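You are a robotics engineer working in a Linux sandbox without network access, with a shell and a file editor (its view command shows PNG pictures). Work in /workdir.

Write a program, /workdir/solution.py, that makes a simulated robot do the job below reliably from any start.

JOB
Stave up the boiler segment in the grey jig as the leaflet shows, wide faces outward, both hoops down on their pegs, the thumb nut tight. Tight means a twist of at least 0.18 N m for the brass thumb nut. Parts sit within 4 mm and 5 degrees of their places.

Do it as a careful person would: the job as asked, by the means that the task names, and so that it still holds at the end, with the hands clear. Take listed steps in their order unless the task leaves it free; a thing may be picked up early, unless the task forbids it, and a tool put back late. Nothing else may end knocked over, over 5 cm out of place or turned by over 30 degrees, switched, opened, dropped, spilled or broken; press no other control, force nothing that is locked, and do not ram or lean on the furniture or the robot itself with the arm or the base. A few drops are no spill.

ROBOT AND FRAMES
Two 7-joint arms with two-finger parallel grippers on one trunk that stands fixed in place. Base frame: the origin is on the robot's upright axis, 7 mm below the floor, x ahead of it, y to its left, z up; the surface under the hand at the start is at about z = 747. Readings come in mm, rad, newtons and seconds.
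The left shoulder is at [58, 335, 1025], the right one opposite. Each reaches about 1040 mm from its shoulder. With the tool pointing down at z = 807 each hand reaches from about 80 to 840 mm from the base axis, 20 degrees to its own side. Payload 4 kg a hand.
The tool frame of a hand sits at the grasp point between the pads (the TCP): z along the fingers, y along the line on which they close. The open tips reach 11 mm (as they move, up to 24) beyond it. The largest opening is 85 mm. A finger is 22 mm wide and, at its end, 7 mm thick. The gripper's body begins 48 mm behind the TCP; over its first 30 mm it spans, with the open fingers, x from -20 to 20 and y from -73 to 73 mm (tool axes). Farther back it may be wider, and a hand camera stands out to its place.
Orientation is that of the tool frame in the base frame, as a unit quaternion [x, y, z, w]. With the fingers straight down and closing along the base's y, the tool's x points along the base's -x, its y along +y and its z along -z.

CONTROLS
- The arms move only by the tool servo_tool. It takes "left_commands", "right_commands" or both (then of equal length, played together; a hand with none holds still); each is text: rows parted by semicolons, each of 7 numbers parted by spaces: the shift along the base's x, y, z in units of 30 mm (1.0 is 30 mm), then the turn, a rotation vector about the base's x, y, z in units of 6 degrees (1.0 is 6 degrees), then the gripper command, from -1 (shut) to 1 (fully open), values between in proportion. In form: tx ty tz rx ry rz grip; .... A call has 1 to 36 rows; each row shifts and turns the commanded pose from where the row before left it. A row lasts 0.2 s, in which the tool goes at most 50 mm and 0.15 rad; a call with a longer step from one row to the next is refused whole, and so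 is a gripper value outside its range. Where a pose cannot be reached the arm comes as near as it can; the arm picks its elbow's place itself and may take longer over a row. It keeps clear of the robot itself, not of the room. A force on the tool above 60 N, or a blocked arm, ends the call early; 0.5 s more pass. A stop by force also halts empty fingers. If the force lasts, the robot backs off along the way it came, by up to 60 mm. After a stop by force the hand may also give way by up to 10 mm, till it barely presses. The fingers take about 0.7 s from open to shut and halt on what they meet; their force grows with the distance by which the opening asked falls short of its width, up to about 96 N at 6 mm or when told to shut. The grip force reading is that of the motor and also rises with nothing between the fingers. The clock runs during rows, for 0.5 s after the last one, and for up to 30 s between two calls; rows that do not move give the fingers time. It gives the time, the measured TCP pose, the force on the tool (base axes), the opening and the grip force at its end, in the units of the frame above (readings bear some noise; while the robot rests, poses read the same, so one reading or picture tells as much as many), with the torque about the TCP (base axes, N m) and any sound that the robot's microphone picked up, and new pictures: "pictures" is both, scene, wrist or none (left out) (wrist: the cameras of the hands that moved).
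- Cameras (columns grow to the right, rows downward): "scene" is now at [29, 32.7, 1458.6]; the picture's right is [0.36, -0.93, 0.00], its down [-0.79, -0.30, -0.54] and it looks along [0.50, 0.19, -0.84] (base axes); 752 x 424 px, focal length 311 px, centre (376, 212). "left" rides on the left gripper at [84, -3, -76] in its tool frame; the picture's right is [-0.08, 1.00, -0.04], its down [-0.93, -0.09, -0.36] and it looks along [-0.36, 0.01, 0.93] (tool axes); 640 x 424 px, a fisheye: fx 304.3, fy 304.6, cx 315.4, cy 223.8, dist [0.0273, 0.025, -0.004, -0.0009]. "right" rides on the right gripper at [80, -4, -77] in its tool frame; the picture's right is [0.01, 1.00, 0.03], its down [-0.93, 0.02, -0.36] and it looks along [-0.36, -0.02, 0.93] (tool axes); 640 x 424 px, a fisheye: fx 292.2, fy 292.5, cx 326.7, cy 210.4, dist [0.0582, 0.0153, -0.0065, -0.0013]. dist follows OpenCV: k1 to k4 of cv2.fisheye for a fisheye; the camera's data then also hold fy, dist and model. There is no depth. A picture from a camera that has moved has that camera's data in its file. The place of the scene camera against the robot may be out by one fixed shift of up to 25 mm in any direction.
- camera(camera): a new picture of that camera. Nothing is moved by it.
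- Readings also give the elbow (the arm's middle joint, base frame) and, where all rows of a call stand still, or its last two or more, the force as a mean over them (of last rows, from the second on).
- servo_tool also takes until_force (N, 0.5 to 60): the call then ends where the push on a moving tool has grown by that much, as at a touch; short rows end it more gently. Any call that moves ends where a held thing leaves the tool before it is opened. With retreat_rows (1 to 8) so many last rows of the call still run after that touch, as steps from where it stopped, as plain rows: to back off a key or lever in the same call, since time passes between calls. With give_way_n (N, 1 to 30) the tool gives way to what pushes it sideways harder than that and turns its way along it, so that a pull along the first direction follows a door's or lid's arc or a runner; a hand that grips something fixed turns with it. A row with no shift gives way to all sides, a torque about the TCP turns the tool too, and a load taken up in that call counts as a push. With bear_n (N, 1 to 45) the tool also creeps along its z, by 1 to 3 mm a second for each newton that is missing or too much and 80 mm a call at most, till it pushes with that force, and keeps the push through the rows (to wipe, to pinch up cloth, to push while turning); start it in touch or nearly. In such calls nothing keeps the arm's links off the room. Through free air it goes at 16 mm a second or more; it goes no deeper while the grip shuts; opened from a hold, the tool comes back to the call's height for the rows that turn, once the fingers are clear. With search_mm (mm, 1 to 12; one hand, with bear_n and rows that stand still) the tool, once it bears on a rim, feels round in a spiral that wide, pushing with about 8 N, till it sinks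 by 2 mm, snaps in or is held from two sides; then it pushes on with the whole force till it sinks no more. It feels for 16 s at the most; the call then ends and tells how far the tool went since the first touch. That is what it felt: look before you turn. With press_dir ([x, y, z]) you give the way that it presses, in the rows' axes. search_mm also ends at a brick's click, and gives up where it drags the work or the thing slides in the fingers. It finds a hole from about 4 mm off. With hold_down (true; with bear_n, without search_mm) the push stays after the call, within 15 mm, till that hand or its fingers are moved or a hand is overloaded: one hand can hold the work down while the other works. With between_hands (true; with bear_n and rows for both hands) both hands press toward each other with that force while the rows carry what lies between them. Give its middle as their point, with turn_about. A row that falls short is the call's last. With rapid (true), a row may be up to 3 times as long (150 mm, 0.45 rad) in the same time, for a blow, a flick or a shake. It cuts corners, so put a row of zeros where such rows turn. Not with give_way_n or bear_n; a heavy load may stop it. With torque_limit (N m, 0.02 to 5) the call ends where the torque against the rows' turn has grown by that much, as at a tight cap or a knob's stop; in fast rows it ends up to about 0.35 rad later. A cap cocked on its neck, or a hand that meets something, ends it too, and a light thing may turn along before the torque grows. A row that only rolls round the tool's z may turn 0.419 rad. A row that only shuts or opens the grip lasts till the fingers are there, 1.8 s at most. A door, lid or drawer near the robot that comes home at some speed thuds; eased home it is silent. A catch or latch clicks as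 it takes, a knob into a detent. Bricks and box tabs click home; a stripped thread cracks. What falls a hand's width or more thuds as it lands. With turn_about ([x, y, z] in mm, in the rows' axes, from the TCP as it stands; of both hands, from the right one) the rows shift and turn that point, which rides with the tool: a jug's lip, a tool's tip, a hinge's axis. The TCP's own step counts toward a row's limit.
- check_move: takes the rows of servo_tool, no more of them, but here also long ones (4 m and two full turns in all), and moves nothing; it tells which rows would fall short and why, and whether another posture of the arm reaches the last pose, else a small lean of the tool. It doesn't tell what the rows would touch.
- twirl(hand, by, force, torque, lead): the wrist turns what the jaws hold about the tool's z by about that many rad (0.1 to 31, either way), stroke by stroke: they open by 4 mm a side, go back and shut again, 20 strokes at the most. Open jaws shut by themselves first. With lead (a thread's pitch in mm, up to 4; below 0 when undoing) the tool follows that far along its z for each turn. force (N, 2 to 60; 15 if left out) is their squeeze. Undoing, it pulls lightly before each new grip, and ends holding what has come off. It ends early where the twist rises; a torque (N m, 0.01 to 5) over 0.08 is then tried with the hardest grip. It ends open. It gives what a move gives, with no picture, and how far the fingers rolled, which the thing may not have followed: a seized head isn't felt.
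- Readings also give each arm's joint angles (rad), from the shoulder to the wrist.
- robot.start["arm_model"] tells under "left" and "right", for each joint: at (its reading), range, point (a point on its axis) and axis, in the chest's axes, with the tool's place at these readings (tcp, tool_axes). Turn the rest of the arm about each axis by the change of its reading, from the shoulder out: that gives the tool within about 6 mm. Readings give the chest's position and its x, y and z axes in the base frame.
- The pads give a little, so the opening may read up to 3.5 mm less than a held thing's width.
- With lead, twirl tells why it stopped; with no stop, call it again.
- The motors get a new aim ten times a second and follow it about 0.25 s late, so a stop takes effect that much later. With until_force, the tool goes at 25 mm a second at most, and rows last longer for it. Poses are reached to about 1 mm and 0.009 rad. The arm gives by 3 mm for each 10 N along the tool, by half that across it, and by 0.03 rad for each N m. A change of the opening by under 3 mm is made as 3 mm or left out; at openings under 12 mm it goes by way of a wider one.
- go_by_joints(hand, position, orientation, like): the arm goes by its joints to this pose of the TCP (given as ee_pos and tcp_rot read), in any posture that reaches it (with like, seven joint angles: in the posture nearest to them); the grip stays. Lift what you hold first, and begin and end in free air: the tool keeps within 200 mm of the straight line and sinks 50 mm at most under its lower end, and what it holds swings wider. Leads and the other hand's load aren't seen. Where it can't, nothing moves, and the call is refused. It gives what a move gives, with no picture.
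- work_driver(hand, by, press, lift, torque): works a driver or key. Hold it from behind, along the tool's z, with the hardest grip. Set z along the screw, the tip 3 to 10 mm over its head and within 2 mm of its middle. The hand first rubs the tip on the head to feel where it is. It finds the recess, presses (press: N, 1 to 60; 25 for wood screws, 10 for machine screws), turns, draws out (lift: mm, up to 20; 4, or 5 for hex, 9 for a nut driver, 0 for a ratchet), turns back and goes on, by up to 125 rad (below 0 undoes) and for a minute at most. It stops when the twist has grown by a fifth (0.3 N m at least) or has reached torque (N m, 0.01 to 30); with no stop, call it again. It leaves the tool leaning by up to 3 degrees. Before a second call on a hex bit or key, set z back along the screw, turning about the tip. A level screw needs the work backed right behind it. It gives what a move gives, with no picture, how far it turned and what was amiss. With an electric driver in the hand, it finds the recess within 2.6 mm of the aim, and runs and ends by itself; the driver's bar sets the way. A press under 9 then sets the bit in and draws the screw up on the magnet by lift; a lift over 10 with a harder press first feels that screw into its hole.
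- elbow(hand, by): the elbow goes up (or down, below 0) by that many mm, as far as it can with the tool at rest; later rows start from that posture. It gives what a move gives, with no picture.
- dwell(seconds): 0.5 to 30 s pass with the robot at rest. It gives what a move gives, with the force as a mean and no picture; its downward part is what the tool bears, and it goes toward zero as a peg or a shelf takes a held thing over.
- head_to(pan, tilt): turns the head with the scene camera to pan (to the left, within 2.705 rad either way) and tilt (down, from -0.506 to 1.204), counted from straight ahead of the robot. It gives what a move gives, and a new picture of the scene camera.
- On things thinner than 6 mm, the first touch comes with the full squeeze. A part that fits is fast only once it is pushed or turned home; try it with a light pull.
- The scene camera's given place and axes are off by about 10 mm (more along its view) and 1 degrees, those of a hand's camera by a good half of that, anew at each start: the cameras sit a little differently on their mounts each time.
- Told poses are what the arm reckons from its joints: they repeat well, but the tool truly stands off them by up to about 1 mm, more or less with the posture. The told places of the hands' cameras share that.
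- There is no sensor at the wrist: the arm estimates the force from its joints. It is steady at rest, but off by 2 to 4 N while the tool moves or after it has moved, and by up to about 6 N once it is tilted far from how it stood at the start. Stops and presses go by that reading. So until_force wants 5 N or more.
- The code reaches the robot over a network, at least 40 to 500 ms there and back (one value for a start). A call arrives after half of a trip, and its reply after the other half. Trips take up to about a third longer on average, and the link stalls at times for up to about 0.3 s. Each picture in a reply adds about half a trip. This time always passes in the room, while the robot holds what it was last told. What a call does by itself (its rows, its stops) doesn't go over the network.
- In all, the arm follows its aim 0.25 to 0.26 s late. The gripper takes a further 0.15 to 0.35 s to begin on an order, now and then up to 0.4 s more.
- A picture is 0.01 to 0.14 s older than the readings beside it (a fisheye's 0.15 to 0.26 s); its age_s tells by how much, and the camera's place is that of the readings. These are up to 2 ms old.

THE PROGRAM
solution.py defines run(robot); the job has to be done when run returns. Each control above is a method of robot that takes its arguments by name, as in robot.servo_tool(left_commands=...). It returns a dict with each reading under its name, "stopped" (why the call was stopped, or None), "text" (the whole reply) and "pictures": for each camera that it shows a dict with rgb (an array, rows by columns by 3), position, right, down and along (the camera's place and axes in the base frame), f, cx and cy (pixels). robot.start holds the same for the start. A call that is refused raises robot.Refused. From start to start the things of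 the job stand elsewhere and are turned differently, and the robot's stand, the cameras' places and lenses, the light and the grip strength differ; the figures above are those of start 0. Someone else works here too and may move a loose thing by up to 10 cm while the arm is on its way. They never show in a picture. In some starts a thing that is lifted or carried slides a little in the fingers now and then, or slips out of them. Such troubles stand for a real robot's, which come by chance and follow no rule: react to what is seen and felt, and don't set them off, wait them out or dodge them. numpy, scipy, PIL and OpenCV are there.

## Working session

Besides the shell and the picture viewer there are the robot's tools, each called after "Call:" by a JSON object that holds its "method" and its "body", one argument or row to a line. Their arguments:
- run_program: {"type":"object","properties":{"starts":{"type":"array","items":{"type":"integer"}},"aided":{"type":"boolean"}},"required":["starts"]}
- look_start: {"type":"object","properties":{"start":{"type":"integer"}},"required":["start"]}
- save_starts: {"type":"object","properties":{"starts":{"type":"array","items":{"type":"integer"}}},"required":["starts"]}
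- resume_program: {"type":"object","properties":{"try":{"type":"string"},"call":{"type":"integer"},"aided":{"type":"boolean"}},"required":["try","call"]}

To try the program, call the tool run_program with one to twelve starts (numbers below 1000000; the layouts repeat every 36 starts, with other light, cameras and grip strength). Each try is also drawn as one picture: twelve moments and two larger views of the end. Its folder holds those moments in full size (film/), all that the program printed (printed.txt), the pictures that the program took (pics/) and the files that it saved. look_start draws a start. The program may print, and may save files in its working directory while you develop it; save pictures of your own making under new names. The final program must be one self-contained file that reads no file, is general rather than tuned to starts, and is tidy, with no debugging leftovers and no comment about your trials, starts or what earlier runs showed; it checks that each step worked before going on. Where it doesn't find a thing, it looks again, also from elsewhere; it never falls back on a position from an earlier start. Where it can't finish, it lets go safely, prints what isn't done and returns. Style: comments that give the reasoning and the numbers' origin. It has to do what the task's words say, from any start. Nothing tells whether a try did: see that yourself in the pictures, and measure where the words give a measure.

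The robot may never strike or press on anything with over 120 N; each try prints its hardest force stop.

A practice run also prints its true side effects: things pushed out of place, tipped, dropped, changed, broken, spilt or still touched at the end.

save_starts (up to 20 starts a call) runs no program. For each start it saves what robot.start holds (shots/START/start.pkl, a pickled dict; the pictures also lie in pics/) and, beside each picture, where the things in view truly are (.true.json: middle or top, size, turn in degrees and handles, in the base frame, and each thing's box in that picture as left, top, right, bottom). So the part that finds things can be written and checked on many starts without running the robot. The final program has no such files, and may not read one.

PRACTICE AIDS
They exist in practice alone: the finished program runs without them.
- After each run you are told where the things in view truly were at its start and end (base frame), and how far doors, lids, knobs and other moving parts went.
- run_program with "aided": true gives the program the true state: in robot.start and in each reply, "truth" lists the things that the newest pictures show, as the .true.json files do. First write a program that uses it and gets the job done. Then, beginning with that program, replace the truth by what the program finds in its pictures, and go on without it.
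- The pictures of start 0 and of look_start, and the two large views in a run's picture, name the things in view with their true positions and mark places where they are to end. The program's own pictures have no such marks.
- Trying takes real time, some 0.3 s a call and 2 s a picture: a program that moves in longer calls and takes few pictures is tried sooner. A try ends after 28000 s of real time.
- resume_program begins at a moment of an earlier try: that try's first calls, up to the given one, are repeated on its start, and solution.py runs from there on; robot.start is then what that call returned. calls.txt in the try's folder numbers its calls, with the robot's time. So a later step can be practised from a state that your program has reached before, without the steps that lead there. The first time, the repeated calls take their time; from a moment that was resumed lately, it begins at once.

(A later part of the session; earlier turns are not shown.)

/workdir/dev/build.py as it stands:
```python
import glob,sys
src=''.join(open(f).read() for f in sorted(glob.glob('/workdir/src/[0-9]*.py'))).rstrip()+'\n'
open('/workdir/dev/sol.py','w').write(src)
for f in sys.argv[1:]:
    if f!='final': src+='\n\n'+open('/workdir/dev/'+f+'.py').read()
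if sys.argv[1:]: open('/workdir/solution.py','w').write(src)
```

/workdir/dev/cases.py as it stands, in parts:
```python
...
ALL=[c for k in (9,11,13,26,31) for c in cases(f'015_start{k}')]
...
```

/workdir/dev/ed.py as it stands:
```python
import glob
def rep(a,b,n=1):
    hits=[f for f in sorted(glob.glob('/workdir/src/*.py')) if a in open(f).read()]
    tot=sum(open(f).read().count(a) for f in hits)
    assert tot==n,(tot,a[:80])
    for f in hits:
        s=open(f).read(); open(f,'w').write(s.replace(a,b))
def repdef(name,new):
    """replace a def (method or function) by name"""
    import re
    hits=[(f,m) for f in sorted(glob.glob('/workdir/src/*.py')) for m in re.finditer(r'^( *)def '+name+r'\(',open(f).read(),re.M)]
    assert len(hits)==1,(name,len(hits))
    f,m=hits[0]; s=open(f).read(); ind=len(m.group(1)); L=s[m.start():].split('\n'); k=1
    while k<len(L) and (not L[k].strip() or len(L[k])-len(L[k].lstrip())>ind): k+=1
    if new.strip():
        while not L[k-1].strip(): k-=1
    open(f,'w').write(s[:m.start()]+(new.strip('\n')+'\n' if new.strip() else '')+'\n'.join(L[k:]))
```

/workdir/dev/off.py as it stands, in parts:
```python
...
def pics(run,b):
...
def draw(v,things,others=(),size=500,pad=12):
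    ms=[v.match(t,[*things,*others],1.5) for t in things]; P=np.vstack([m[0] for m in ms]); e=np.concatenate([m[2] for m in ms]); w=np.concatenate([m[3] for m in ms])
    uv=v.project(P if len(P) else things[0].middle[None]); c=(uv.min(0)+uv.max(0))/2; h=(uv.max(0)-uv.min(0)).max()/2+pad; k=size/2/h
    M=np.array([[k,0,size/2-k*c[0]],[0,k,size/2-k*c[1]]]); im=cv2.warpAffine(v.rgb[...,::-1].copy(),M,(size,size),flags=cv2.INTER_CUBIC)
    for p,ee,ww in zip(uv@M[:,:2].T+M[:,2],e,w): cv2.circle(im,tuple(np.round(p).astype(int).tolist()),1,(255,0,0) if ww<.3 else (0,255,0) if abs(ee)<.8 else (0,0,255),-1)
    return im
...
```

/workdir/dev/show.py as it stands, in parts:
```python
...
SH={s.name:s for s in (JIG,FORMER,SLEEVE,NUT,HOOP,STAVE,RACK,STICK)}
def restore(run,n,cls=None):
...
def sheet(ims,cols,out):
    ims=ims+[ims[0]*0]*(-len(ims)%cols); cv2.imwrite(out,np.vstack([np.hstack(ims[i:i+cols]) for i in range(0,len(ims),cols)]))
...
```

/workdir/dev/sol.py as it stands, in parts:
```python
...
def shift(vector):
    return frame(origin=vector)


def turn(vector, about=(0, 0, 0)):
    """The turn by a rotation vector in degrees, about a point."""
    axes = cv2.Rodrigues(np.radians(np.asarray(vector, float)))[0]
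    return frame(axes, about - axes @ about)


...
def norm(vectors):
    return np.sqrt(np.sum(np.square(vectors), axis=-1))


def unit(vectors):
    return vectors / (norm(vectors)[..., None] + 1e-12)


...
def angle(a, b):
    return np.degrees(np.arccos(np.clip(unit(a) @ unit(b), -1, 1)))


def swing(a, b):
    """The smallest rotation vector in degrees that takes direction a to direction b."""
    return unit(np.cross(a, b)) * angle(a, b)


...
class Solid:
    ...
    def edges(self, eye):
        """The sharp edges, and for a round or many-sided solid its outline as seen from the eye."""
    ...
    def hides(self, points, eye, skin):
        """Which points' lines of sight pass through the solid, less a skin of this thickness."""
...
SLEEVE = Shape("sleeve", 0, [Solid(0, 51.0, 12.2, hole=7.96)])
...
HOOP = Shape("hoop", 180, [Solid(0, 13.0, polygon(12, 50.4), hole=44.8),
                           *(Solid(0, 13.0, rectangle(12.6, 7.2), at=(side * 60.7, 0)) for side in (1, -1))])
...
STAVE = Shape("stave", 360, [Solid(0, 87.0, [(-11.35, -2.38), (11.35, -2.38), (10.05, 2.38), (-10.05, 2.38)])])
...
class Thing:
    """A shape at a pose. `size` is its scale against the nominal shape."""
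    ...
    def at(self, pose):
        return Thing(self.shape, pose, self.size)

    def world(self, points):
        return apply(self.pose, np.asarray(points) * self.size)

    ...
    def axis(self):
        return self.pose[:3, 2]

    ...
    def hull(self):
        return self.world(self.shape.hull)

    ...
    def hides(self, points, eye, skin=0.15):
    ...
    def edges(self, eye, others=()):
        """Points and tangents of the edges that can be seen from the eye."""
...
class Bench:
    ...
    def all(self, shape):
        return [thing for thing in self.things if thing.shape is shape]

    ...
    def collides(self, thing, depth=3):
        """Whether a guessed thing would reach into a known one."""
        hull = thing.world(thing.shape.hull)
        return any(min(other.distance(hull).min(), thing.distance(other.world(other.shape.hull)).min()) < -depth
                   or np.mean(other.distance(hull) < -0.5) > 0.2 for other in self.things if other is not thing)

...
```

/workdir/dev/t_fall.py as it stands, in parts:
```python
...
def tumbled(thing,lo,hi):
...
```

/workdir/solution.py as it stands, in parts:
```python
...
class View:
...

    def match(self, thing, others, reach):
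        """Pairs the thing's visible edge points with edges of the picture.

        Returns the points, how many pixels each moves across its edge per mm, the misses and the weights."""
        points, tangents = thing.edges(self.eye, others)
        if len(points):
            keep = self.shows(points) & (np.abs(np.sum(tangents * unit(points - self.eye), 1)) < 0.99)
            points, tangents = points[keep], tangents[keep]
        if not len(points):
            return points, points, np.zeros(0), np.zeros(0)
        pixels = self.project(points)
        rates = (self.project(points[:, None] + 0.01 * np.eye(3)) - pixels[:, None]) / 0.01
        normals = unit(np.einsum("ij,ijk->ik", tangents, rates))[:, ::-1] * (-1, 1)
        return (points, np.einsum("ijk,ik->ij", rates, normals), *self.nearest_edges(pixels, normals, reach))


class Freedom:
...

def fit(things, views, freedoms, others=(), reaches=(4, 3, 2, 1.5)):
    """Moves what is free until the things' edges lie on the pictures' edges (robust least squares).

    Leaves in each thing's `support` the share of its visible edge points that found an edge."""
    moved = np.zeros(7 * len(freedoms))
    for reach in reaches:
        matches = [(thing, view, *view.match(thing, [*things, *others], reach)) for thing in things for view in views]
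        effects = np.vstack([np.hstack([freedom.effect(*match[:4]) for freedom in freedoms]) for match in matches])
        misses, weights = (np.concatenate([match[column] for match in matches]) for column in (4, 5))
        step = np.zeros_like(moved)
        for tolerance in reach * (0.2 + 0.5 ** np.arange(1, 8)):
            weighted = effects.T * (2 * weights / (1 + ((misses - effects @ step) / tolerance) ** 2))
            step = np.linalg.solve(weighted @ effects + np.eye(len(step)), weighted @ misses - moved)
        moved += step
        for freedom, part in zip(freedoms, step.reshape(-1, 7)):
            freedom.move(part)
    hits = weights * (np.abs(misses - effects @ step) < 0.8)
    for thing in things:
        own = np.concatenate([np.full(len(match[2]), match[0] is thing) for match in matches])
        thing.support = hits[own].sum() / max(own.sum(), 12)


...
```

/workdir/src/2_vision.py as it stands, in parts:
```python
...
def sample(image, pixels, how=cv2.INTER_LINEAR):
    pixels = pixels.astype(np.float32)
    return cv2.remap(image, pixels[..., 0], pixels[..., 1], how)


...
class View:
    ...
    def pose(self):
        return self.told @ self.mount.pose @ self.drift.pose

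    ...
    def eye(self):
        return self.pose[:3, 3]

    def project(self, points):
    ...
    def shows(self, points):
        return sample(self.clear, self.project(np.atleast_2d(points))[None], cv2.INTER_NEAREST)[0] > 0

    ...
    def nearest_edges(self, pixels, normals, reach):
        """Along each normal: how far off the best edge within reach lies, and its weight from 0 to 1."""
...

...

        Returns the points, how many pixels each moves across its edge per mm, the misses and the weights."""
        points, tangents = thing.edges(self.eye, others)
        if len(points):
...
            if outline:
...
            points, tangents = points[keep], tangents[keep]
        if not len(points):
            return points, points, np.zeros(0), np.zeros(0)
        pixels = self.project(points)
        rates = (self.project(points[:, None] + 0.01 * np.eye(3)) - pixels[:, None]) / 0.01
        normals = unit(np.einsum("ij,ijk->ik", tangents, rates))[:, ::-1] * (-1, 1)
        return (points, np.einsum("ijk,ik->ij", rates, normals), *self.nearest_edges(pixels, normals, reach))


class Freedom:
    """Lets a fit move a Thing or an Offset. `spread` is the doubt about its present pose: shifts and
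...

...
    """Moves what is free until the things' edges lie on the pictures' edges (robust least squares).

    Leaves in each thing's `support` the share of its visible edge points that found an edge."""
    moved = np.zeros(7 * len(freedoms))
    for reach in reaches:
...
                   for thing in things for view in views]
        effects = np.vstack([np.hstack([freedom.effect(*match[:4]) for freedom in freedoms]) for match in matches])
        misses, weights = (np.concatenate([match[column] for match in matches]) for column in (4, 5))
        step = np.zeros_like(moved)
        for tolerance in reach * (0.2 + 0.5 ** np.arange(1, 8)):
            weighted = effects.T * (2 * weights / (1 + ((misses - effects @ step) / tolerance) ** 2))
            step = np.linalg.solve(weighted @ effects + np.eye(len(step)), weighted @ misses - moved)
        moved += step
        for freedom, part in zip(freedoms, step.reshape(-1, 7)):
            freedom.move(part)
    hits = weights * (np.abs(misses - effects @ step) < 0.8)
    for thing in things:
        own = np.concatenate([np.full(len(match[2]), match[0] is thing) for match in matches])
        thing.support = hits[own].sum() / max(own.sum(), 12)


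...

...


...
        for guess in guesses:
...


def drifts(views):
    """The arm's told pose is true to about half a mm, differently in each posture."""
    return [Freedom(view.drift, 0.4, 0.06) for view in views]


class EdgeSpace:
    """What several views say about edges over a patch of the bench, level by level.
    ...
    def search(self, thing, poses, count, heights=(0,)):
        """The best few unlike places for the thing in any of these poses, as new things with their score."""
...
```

```bash
cd /workdir/dev; cat > /tmp/e.py <<'E'
from ed import *
repdef('match','''
    def match(self, thing, others, reach, outline=False):
        """Pairs the thing's visible edge points, or only those of its outline, with edges of the picture.

        Returns the points, how many pixels each moves across its edge per mm, the misses and the weights."""
        points, tangents = thing.edges(self.eye, others)
        if len(points):
            sights = unit(points - self.eye)
            keep = self.shows(points) & (np.abs(np.sum(tangents * sights, 1)) < 0.99)
            if outline:
                behind, aside = points + 2 * thing.shape.extent * sights, unit(np.cross(sights, tangents))
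                left, right = (thing.hides(behind + side * aside, self.eye) for side in (-0.8, 0.8))
                # Tangents are turned so that the normals point out of the thing.
                keep, tangents = keep & ~(left & right), np.where(right[:, None], -tangents, tangents)
            points, tangents = points[keep], tangents[keep]
        if not len(points):
            return points, points, np.zeros(0), np.zeros(0)
        pixels = self.project(points)
        rates = (self.project(points[:, None] + 0.01 * np.eye(3)) - pixels[:, None]) / 0.01
        normals = unit(np.einsum("ij,ijk->ik", tangents, rates))[:, ::-1] * (-1, 1)
        return (points, np.einsum("ijk,ik->ij", rates, normals), *self.nearest_edges(pixels, normals, reach))
''')
rep('def fit(things, views, freedoms, others=(), reaches=(4, 3, 2, 1.5)):','def fit(things, views, freedoms, others=(), reaches=(4, 3, 2, 1.5), outline=False):')
rep('''        matches = [(thing, view, *view.match(thing, [*things, *others], reach)) for thing in things for view in views]
''','''        matches = [(thing, view, *view.match(thing, [*things, *others], reach, outline))
                   for thing in things for view in views]
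''')
rep('''def drifts(views):''','''def outlined(thing, views, others):
    """From 0 to 1, how well the views show the thing's outline, as a whole and on its weakest side.

    A false fit along the edge of a tray or the bench has its long sides but no ends."""
    matches = [view.match(thing, others, 1.5, True) for view in views]
    _, rates, misses, weights = (np.concatenate(column) for column in zip(*matches))
    outward, hits = rates @ thing.pose[:3, :3], weights * (np.abs(misses) < 1)
    sides = np.c_[outward, -outward].argmax(1)
    counts = np.bincount(sides, minlength=6)
    shares = (np.bincount(sides, hits, 6) / (counts + 3))[counts >= min(8, np.sort(counts)[2])]
    return np.sqrt(shares.min() * hits.sum() / (len(hits) + 15))


def refined(thing, views, others):
    """The best of several fits that start a few mm apart: a single fit may settle on the wrong edges."""
    flips = (0, 180) if thing.shape is STAVE else (0,)
    for step in (6, 2):
        guesses = [thing.at(thing.pose @ shift(step * way) @ turn(Z * flip))
                   for way in (0 * Z, X, -X, Y, -Y, Z, -Z) for flip in flips]
        for guess in guesses:
            fit([guess], views, [Freedom(guess, 3, 8)], others, (step + 1, 3, 2), True)
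            fit([guess], views, [Freedom(guess, 1, 3)], others, (1.5, 1.5), thing.shape is STAVE)
            guess.support = outlined(guess, views, others)
        thing = max(guesses, key=lambda guess: guess.support)
    return thing


def drifts(views):''')
E
python3 - < /tmp/e.py; python3 build.py; cat > t_ref.py <<'E'
from cases import *
sys.argv+=['0']*2
from t_fall import tumbled
def one(i):
    c=ALL[i]
    if not c['t'] or i in (16,2,3,6,8,38,46,12,15,23): return ''
    run=c['run']; b=restore(run,c['n0']); P=pics(run,b); al=[P[n]() for n in c['ns']]; vs=[al[k] for k in (0,1,3,-3,-2,-1)]
    t=Thing(SH[c['name']],np.eye(4),b.size); t0=time.time(); tr=np.array(c['t']['centre'])-Z
    f=f'/tmp/g{i}.pkl'
    try: G=pickle.load(open(f,'rb'))
    except Exception:
        sp=EdgeSpace(vs,shift(c['place']),170,3,b.things); G=[]
        for lo,hi in ((0,30),(31,70),(71,90),(91,180))[:{HOOP:1,STAVE:3,SLEEVE:3}.get(t.shape,4)]:
            G+=[g.pose for g in sp.search(t,tumbled(t,lo,hi),40,(0,6,14,25)) if not b.collides(g,5)][:15]
        pickle.dump(G,open(f,'wb'))
    G=[t.at(p) for p in G]
    others=[np.array(x['centre']) for tt in c['truth'] for x in (tt['things'] if isinstance(tt,dict) else tt) if norm(tr-x['centre'])>5 and x['tilt']>8]
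    for g in G:
        fit([g],vs,[Freedom(g,3,8)],b.things,(5,4,3,2,1.5),True); g.support=outlined(g,vs,b.things)
    T=[g for g in G if norm(g.middle-tr)<15]; F=[g for g in G if min(norm(g.middle-x) for x in others+[tr])>40 and not b.collides(g,5)]
    s=f"{i} {c['name'][:3]} t{c['t']['tilt']}"
    for Q in (T,F):
        g=max(Q,key=lambda g:g.support); r=refined(g,al,b.things)
        s+=' | %.2f>%.2f'%(g.support,r.support)+(' %s tilt %.1f roll %.1f'%((r.middle-tr).round(1).tolist(),angle(r.axis,Z),90-angle(r.pose[:3,0],Z)) if Q is T else '')
    return s+' %ds\n'%(time.time()-t0)
from multiprocessing import Pool
cv2.setNumThreads(1)
with Pool(2) as p:
    for s in p.imap(one,range(50)): print(s,end='',flush=True)
E
python3 t_ref.py
```

```text
0 sta t75 | 0.82>0.84 [0.3, 1.1, 0.8] tilt 105.3 roll 3.2 | 0.27>0.48 18s
1 sta t25 | 0.56>0.66 [1.3, -0.7, -3.6] tilt 24.7 roll -0.6 | 0.32>0.35 18s
4 sta t90 | 0.63>0.54 [-0.7, -0.2, 3.3] tilt 89.2 roll 21.5 | 0.30>0.38 19s
5 sta t90 | 0.58>0.38 [0.8, -0.3, 2.1] tilt 88.8 roll 21.2 | 0.34>0.42 17s
10 sta t90 | 0.19>0.73 [1.9, 1.4, 0.2] tilt 89.8 roll 16.8 | 0.27>0.33 19s
11 sta t90 | 0.45>0.73 [0.7, 1.2, -0.9] tilt 90.2 roll -0.8 | 0.36>0.43 17s
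13 sta t90 | 0.69>0.63 [0.1, 1.4, -0.4] tilt 90.1 roll 0.5 | 0.40>0.46 18s
14 sta t106 | 0.64>0.71 [1.5, 1.0, 0.9] tilt 70.4 roll -2.3 | 0.40>0.00 17s
18 for t0 | 0.76>0.74 [0.3, 0.9, -0.7] tilt 0.1 roll -0.1 | 0.20>0.21 15s
20 sta t6 | 0.67>0.71 [-0.9, 1.3, 0.8] tilt 5.8 roll -5.8 | 0.28>0.49 17s
21 sta t90 | 0.19>0.82 [-0.2, 1.4, 0.6] tilt 90.0 roll 0.6 | 0.39>0.43 17s
22 sta t99 | 0.65>0.67 [0.9, -0.9, 3.3] tilt 78.5 roll 0.2 | 0.39>0.52 16s
24 sta t77 | 0.30>0.80 [-0.2, 1.3, 1.1] tilt 76.4 roll -5.7 | 0.44>0.36 16s
25 sta t19 | 0.39>0.58 [-0.5, 1.2, 0.2] tilt 19.2 roll -0.6 | 0.36>0.39 17s
26 sle t0 | 0.73>0.72 [-0.4, 1.0, -0.3] tilt 0.4 roll 0.2 | 0.38>0.41 8s
30 sta t101 | 0.70>0.76 [0.6, -0.1, 0.0] tilt 79.0 roll 0.7 | 0.38>0.36 17s
31 sta t90 | 0.64>0.72 [1.0, 0.3, 1.0] tilt 90.2 roll 3.3 | 0.44>0.45 17s
32 sta t90 | 0.74>0.69 [0.5, 0.2, 0.7] tilt 89.4 roll -0.4 | 0.32>0.54 16s
33 sta t80 | 0.85>0.86 [0.4, 0.1, 0.7] tilt 80.2 roll 18.2 | 0.20>0.20 17s
34 sta t95 | 0.62>0.70 [0.6, -0.7, 1.5] tilt 95.3 roll 8.1 | 0.23>0.40 17s
35 sta t84 | 0.78>0.81 [0.1, -0.0, -0.1] tilt 83.3 roll -6.5 | 0.37>0.43 17s
36 sle t90 | 0.72>0.72 [0.3, 0.6, -0.9] tilt 90.3 roll -77.8 | 0.35>0.45 8s
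39 hoo t0 | 0.85>0.81 [0.7, 0.4, 0.3] tilt 0.3 roll 0.2 | 0.20>0.24 14s
40 sta t90 | 0.55>0.84 [-0.6, -0.1, 0.6] tilt 90.5 roll 2.0 | 0.37>0.23 16s
41 sta t90 | 0.63>0.88 [0.1, 0.2, 0.3] tilt 89.8 roll 2.0 | 0.35>0.46 16s
42 sta t90 | 0.17>0.85 [0.3, 0.2, 0.9] tilt 90.1 roll 0.5 | 0.35>0.24 16s
43 sta t90 | 0.81>0.85 [0.3, -0.6, 0.5] tilt 89.8 roll -21.0 | 0.29>0.39 18s
44 sta t90 | 0.67>0.77 [-0.2, 0.2, 0.5] tilt 90.6 roll 2.1 | 0.32>0.72 18s
45 sta t90 | 0.77>0.82 [0.3, -0.1, -0.1] tilt 90.4 roll 0.2 | 0.26>0.24 18s
48 for t12 | 0.54>0.64 [0.2, -0.1, 0.6] tilt 11.8 roll -11.3 | 0.23>0.20 14s
```

```bash
cd /workdir/dev; cat > /tmp/t.py <<'E'
from cases import *
ims=[]
for i in (4,5,10,43):
    c=ALL[i]; run=c['run']; b=restore(run,c['n0']); P=pics(run,b); al=[P[n]() for n in c['ns']]
    t=Thing(STAVE,np.eye(4),b.size); tr=np.array(c['t']['centre'])-Z
    g=min([t.at(p) for p in pickle.load(open(f'/tmp/g{i}.pkl','rb'))],key=lambda g:norm(g.middle-tr))
    r=refined(g,al,b.things); print(i,c['t'],round(tr[2]-b.level,1),r.support,r.pose[2,:3])
    vs=sorted([v for v in al if v.shows(r.hull).all()],key=lambda v:unit(v.eye-tr)@r.pose[:3,0])
    ims+=[draw(vs[k],[r],b.things,300,5) for k in (0,1,-2,-1)]
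sheet(ims,4,'/tmp/a.png')
E
python3 - < /tmp/t.py
```

```text
4 {'name': 'bevelled stave', 'centre': [703.0, 199.0, 739.0], 'size': [23.0, 5.0, 88.0], 'yaw': 174.0, 'tilt': 90, 'foot_top_z': [737.0, 742.0]} 1.6 0.6017227782585884 [-0.36 -0.93 -0.01]
5 {'name': 'bevelled stave', 'centre': [693.0, 48.0, 739.0], 'size': [23.0, 5.0, 88.0], 'yaw': 56.0, 'tilt': 90, 'foot_top_z': [737.0, 742.0]} 1.6 0.5865421709437348 [0.02 1.   0.  ]
10 {'name': 'bevelled stave', 'centre': [472.0, 3.0, 761.0], 'size': [23.0, 5.0, 87.0], 'yaw': -143.0, 'tilt': 90, 'foot_top_z': [759.0, 764.0]} 18.3 0.7539724263831948 [ 0.03  1.   -0.  ]
43 {'name': 'bevelled stave', 'centre': [444.0, -73.0, 745.0], 'size': [23.0, 5.0, 89.0], 'yaw': -86.0, 'tilt': 90, 'foot_top_z': [739.0, 751.0]} 10.0 0.8493344019809868 [-0.36  0.93  0.  ]
```

View /tmp/a.png

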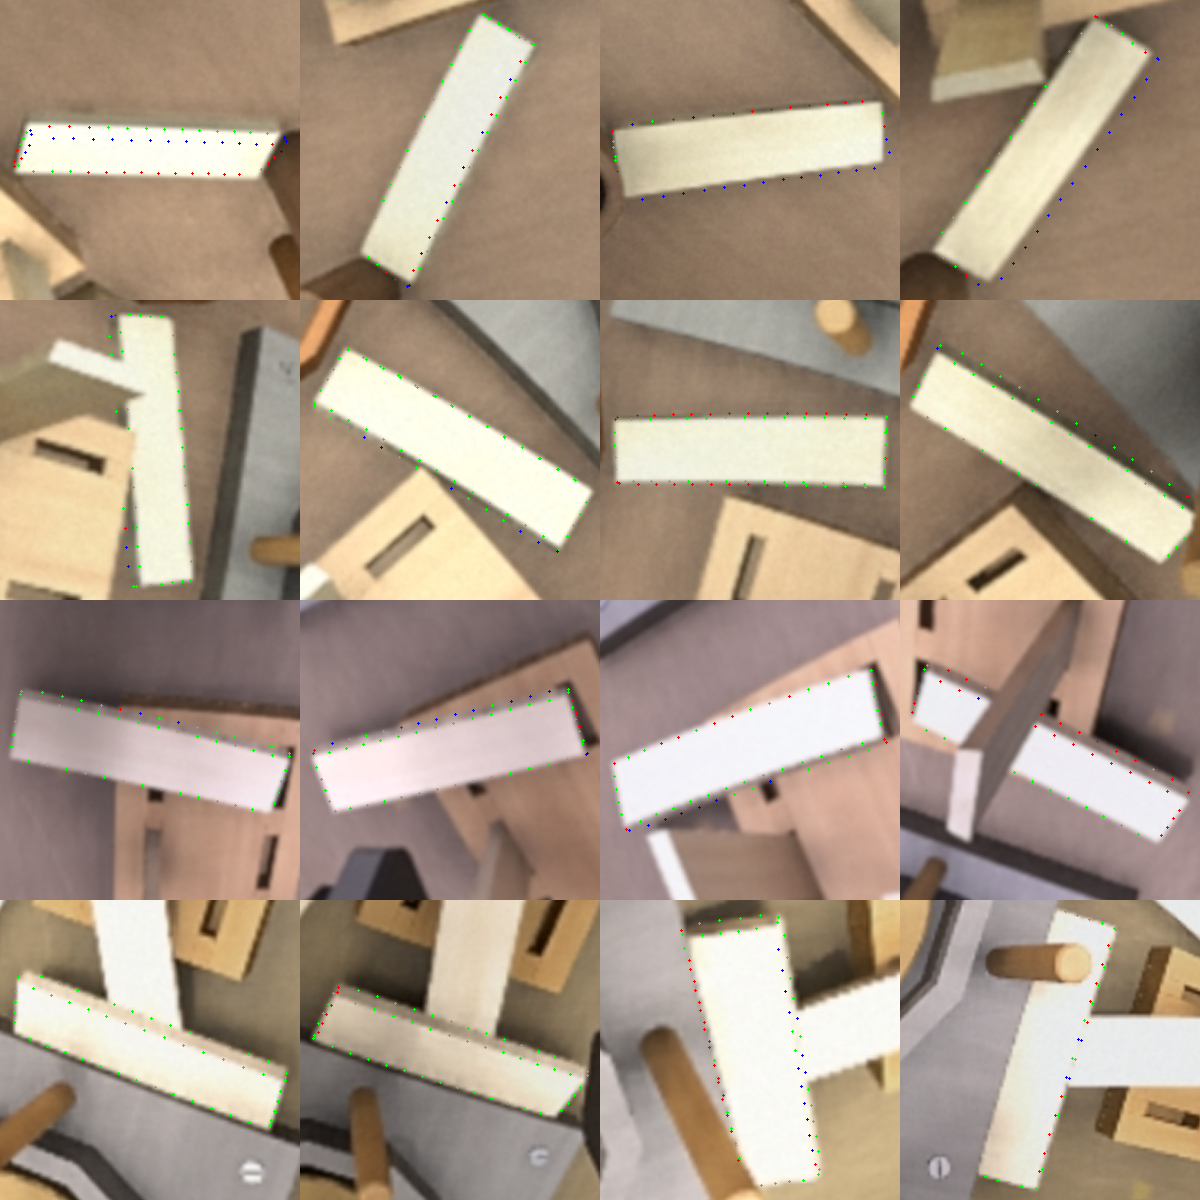

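```bash
cd /workdir/dev; cat > /tmp/e.py <<'E'
from ed import *
repdef('match','''
    def match(self, thing, others, reach):
        """Pairs the thing's visible edge points with edges of the picture.

        Returns the points, how many pixels each moves across its edge per mm, the misses and the weights."""
        points, tangents = thing.edges(self.eye, others)
        if len(points):
            keep = self.shows(points) & (np.abs(np.sum(tangents * unit(points - self.eye), 1)) < 0.99)
            points, tangents = points[keep], tangents[keep]
        if not len(points):
            return points, points, np.zeros(0), np.zeros(0)
        pixels = self.project(points)
        rates = (self.project(points[:, None] + 0.01 * np.eye(3)) - pixels[:, None]) / 0.01
        normals = unit(np.einsum("ij,ijk->ik", tangents, rates))[:, ::-1] * (-1, 1)
        return (points, np.einsum("ijk,ik->ij", rates, normals), *self.nearest_edges(pixels, normals, reach))
''')
rep('def fit(things, views, freedoms, others=(), reaches=(4, 3, 2, 1.5), outline=False):','def fit(things, views, freedoms, others=(), reaches=(4, 3, 2, 1.5)):')
rep('''        matches = [(thing, view, *view.match(thing, [*things, *others], reach, outline))
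                   for thing in things for view in views]
''','''        matches = [(thing, view, *view.match(thing, [*things, *others], reach)) for thing in things for view in views]
''')
repdef('outlined','''
def outlined(thing, views, others):
    """From 0 to 1, how well the views show the thing's edges, as a whole and on its weakest side.

    A false fit along the edge of a tray or the bench has its long sides but no ends."""
    matches = [view.match(thing, others, 1.5) for view in views]
    points, rates, misses, weights = (np.concatenate(column) for column in zip(*matches))
    outward = rates @ thing.pose[:3, :3] * np.sum(rates * (points - thing.middle), 1)[:, None]
    sides, hits = np.c_[outward, -outward].argmax(1), weights * np.exp(-misses ** 2)
    counts = np.bincount(sides, minlength=6)
    shares = (np.bincount(sides, hits, 6) / (counts + 3))[counts >= min(12, np.sort(counts)[2])]
    return np.sqrt(shares.min() * hits.sum() / (len(hits) + 25))
''')
repdef('refined','''
def refined(thing, views, others):
    """The best of several fits that start a few mm apart: a single fit may settle on the wrong edges."""
    flips = (0, 180) if thing.shape is STAVE else (0,)
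    for step in (6, 3):
        # Most things come to rest flat on one of their faces.
        normal = max([*thing.pose[:3, :3].T, *-thing.pose[:3, :3].T], key=lambda axis: axis[2])
        flat = turn(swing(normal, Z), thing.middle) @ thing.pose
        poses = [thing.pose @ shift(step * way) for way in (0 * Z, X, -X, Y, -Y, Z, -Z)]
        poses += [shift(step * way) @ flat for way in (0 * Z, Z, -Z)]
        guesses = [thing.at(pose @ turn(Z * flip)) for pose in poses for flip in flips]
        for guess in guesses:
            fit([guess], views, [Freedom(guess, 3, 8)], others, (4, 3, 2, 1.5, 1.5))
            guess.support += outlined(guess, views, others)
        thing = max(guesses, key=lambda guess: guess.support)
    thing.support = outlined(thing, views, others)
    return thing
''')
E
python3 - < /tmp/e.py; python3 build.py; python3 - <<'E'
s=open('t_ref.py').read()
s=s.replace("fit([g],vs,[Freedom(g,3,8)],b.things,(5,4,3,2,1.5),True); g.support=outlined(g,vs,b.things)","fit([g],vs,[Freedom(g,3,8)],b.things,(7,5,4,3,2,1.5)); g.support=outlined(g,vs,b.things)")
s=s.replace("' %s tilt %.1f roll %.1f'%((r.middle-tr).round(1).tolist(),angle(r.axis,Z),90-angle(r.pose[:3,0],Z))","' %s tilt %.0f roll %.0f dz %.0f'%((r.middle-tr).round().astype(int),angle(r.axis,Z),90-angle(r.pose[:3,0],Z),np.ptp(r.hull[:,2])-np.ptp(c['t']['foot_top_z']))")
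open('t_ref.py','w').write(s)
E
python3 t_ref.py
```

```text
0 sta t75 | 0.67>0.70 [0 1 1] tilt 75 roll -3 dz -0 | 0.34>0.43 8s
1 sta t25 | 0.52>0.46 [0 1 1] tilt 25 roll -1 dz 0 | 0.30>0.28 8s
4 sta t90 | 0.63>0.63 [0 0 1] tilt 90 roll -0 dz -0 | 0.39>0.23 8s
5 sta t90 | 0.65>0.66 [1 0 1] tilt 90 roll -1 dz 0 | 0.29>0.32 8s
10 sta t90 | 0.68>0.69 [ 1  1 -1] tilt 90 roll 1 dz 0 | 0.24>0.26 8s
11 sta t90 | 0.46>0.65 [ 1  1 -1] tilt 90 roll -1 dz 0 | 0.26>0.31 8s
13 sta t90 | 0.69>0.67 [ 0  1 -1] tilt 90 roll -0 dz -0 | 0.33>0.25 7s
14 sta t106 | 0.39>0.63 [ 1  1 -1] tilt 73 roll -2 dz 1 | 0.29>0.33 7s
18 for t0 | 0.63>0.66 [ 0  1 -1] tilt 0 roll -0 dz -1 | 0.12>0.15 8s
20 sta t6 | 0.39>0.61 [-1  1  0] tilt 6 roll -6 dz -0 | 0.20>0.42 9s
21 sta t90 | 0.11>0.71 [0 1 1] tilt 90 roll -0 dz 1 | 0.34>0.38 9s
22 sta t99 | 0.43>0.56 [ 1 -1  1] tilt 99 roll -4 dz 0 | 0.35>0.37 7s
24 sta t77 | 0.46>0.63 [0 1 1] tilt 103 roll 7 dz -1 | 0.33>0.42 7s
25 sta t19 | 0.28>0.47 [-1  1  0] tilt 19 roll -1 dz 1 | 0.33>0.33 7s
26 sle t0 | 0.68>0.64 [0 1 0] tilt 0 roll 0 dz 1 | 0.34>0.35 5s
30 sta t101 | 0.67>0.70 [1 0 0] tilt 101 roll -1 dz 1 | 0.39>0.41 8s
31 sta t90 | 0.68>0.69 [1 0 1] tilt 90 roll -2 dz 1 | 0.30>0.33 8s
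32 sta t90 | 0.70>0.72 [1 0 0] tilt 90 roll 1 dz 1 | 0.24>0.36 9s
33 sta t80 | 0.46>0.75 [0 0 1] tilt 80 roll 17 dz -2 | 0.13>0.11 8s
34 sta t95 | 0.66>0.64 [1 0 1] tilt 95 roll 14 dz 1 | 0.25>0.31 7s
35 sta t84 | 0.69>0.73 [0 0 0] tilt 96 roll 6 dz -1 | 0.28>0.36 7s
36 sle t90 | 0.58>0.58 [ 0  1 -1] tilt 90 roll -87 dz -5 | 0.32>0.30 4s
39 hoo t0 | 0.72>0.71 [1 0 0] tilt 0 roll 0 dz 0 | 0.19>0.17 4s
40 sta t90 | 0.49>0.75 [-1  0  0] tilt 90 roll 1 dz 1 | 0.29>0.00 6s
41 sta t90 | 0.48>0.76 [0 0 0] tilt 90 roll 1 dz 0 | 0.32>0.20 7s
42 sta t90 | 0.44>0.72 [0 0 1] tilt 90 roll -0 dz 1 | 0.28>0.18 7s
43 sta t90 | 0.67>0.73 [ 0 -1  0] tilt 90 roll 20 dz 0 | 0.29>0.27 8s
44 sta t90 | 0.40>0.73 [0 0 0] tilt 91 roll 1 dz 1 | 0.30>0.30 7s
45 sta t90 | 0.50>0.74 [0 0 0] tilt 90 roll 1 dz 0 | 0.23>0.21 7s
48 for t12 | 0.61>0.61 [0 0 1] tilt 12 roll -11 dz -5 | 0.16>0.12 7s
```

```bash
cd /workdir/dev; cat > /tmp/e.py <<'E'
from ed import *
rep('''def drifts(views):''','''def bevel(stave, view):
    """How much crisper the ends of a stave's top look along the model's bevels than along the opposite ones.

    It is in grey levels, and below 0 if the wide face is on the other side. Grain alone gives up to 1."""
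    image = cv2.GaussianBlur(view.rgb.astype(np.float32), (0, 0), 0.6)
    (wide, near), (narrow, far) = STAVE.solids[0].corners[1:3]
    across, total = np.linspace(-1.7, 1.7, 7)[:, None], 0
    for end, slant in itertools.product((1, -1), repeat=2):
        along = (wide + narrow) / 2 + slant * across * (narrow - wide) / (far - near) + np.linspace(-2, 2, 17)
        points = stave.world(np.dstack(np.broadcast_arrays(end * along, across, STAVE.height)))
        profile = sample(image, view.project(points), cv2.INTER_CUBIC).mean(0)
        total += slant * norm(profile[2:] - profile[:-2]).max() * view.shows(points[3, 8])[0]
    return total


def drifts(views):''')
E
python3 - < /tmp/e.py; python3 build.py; cat > /tmp/t.py <<'E'
from show import *
for f in sorted(glob.glob('/workdir/runs/01[345]_*/states.pkl')):
    run=f.split('/')[-2]; b=restore(run,0); P=pics(run,b); vs=[P[n]() for n in sorted(P)[:14]]; r=[]; sp=[]
    for s in b.all(STAVE):
        near=sorted([v for v in vs if v.shows(s.world(Z*87))[0]],key=lambda v:norm(v.eye-s.middle))[:5]
        fit([s],near,[Freedom(s,(.8,.5,.3),(2,.3,1),s.pose)],b.things); r.append(sum(bevel(s,v) for v in near)); sp.append(s.support)
    print(run,np.round(r).astype(int),round(np.mean(r),1),'%.2f'%min(sp))
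E
python3 - < /tmp/t.py
```

```text
013_start1 [ 55  69 118  33  57  71  51  30  55  53  66  61] 60.1 0.73
013_start2 [ 29  41  37  50  40  31  55  67 166  29  74 140] 63.4 0.63
013_start20 [56 47 47 79 40 39  3  8 24 -3 -3 10] 28.9 0.53
013_start4 [ 58  74  61  37  71 116  21  36  31  28  29  26] 49.1 0.65
013_start5 [ 82 221 192 105 193 179 164 110 111 124 114  97] 141.1 0.76
013_start7 [43 60 63 34 76 73 61 22 26 81 69 54] 55.3 0.71
014_start2 [123  54  36 103  87  30  45  47  70  31  66  51] 61.9 0.56
014_start20 [ 76 109 105  82  59  96 117  97  29 111  83  45] 84.1 0.63
014_start28 [175  77 111  77  96  81  85  79 160  60  53 185] 103.2 0.73
014_start5 [226 155 105 196 157  69 102 110 149 102 103 106] 131.6 0.78
015_start11 [74 49 33 77 79 51 38 47 64 38 52 43] 53.8 0.63
015_start13 [ 84  48  38 110  40  19  34  33  31  24  37  39] 44.6 0.50
015_start26 [163 118  53 190 168 105  93  86 109 107  89  87] 113.9 0.68
015_start31 [ 84  74  81  52  38  85 108  72  67 115 102  60] 78.1 0.64
015_start9 [38 55 81 27 61 59 61 55 24 57 70 44] 52.8 0.66
```

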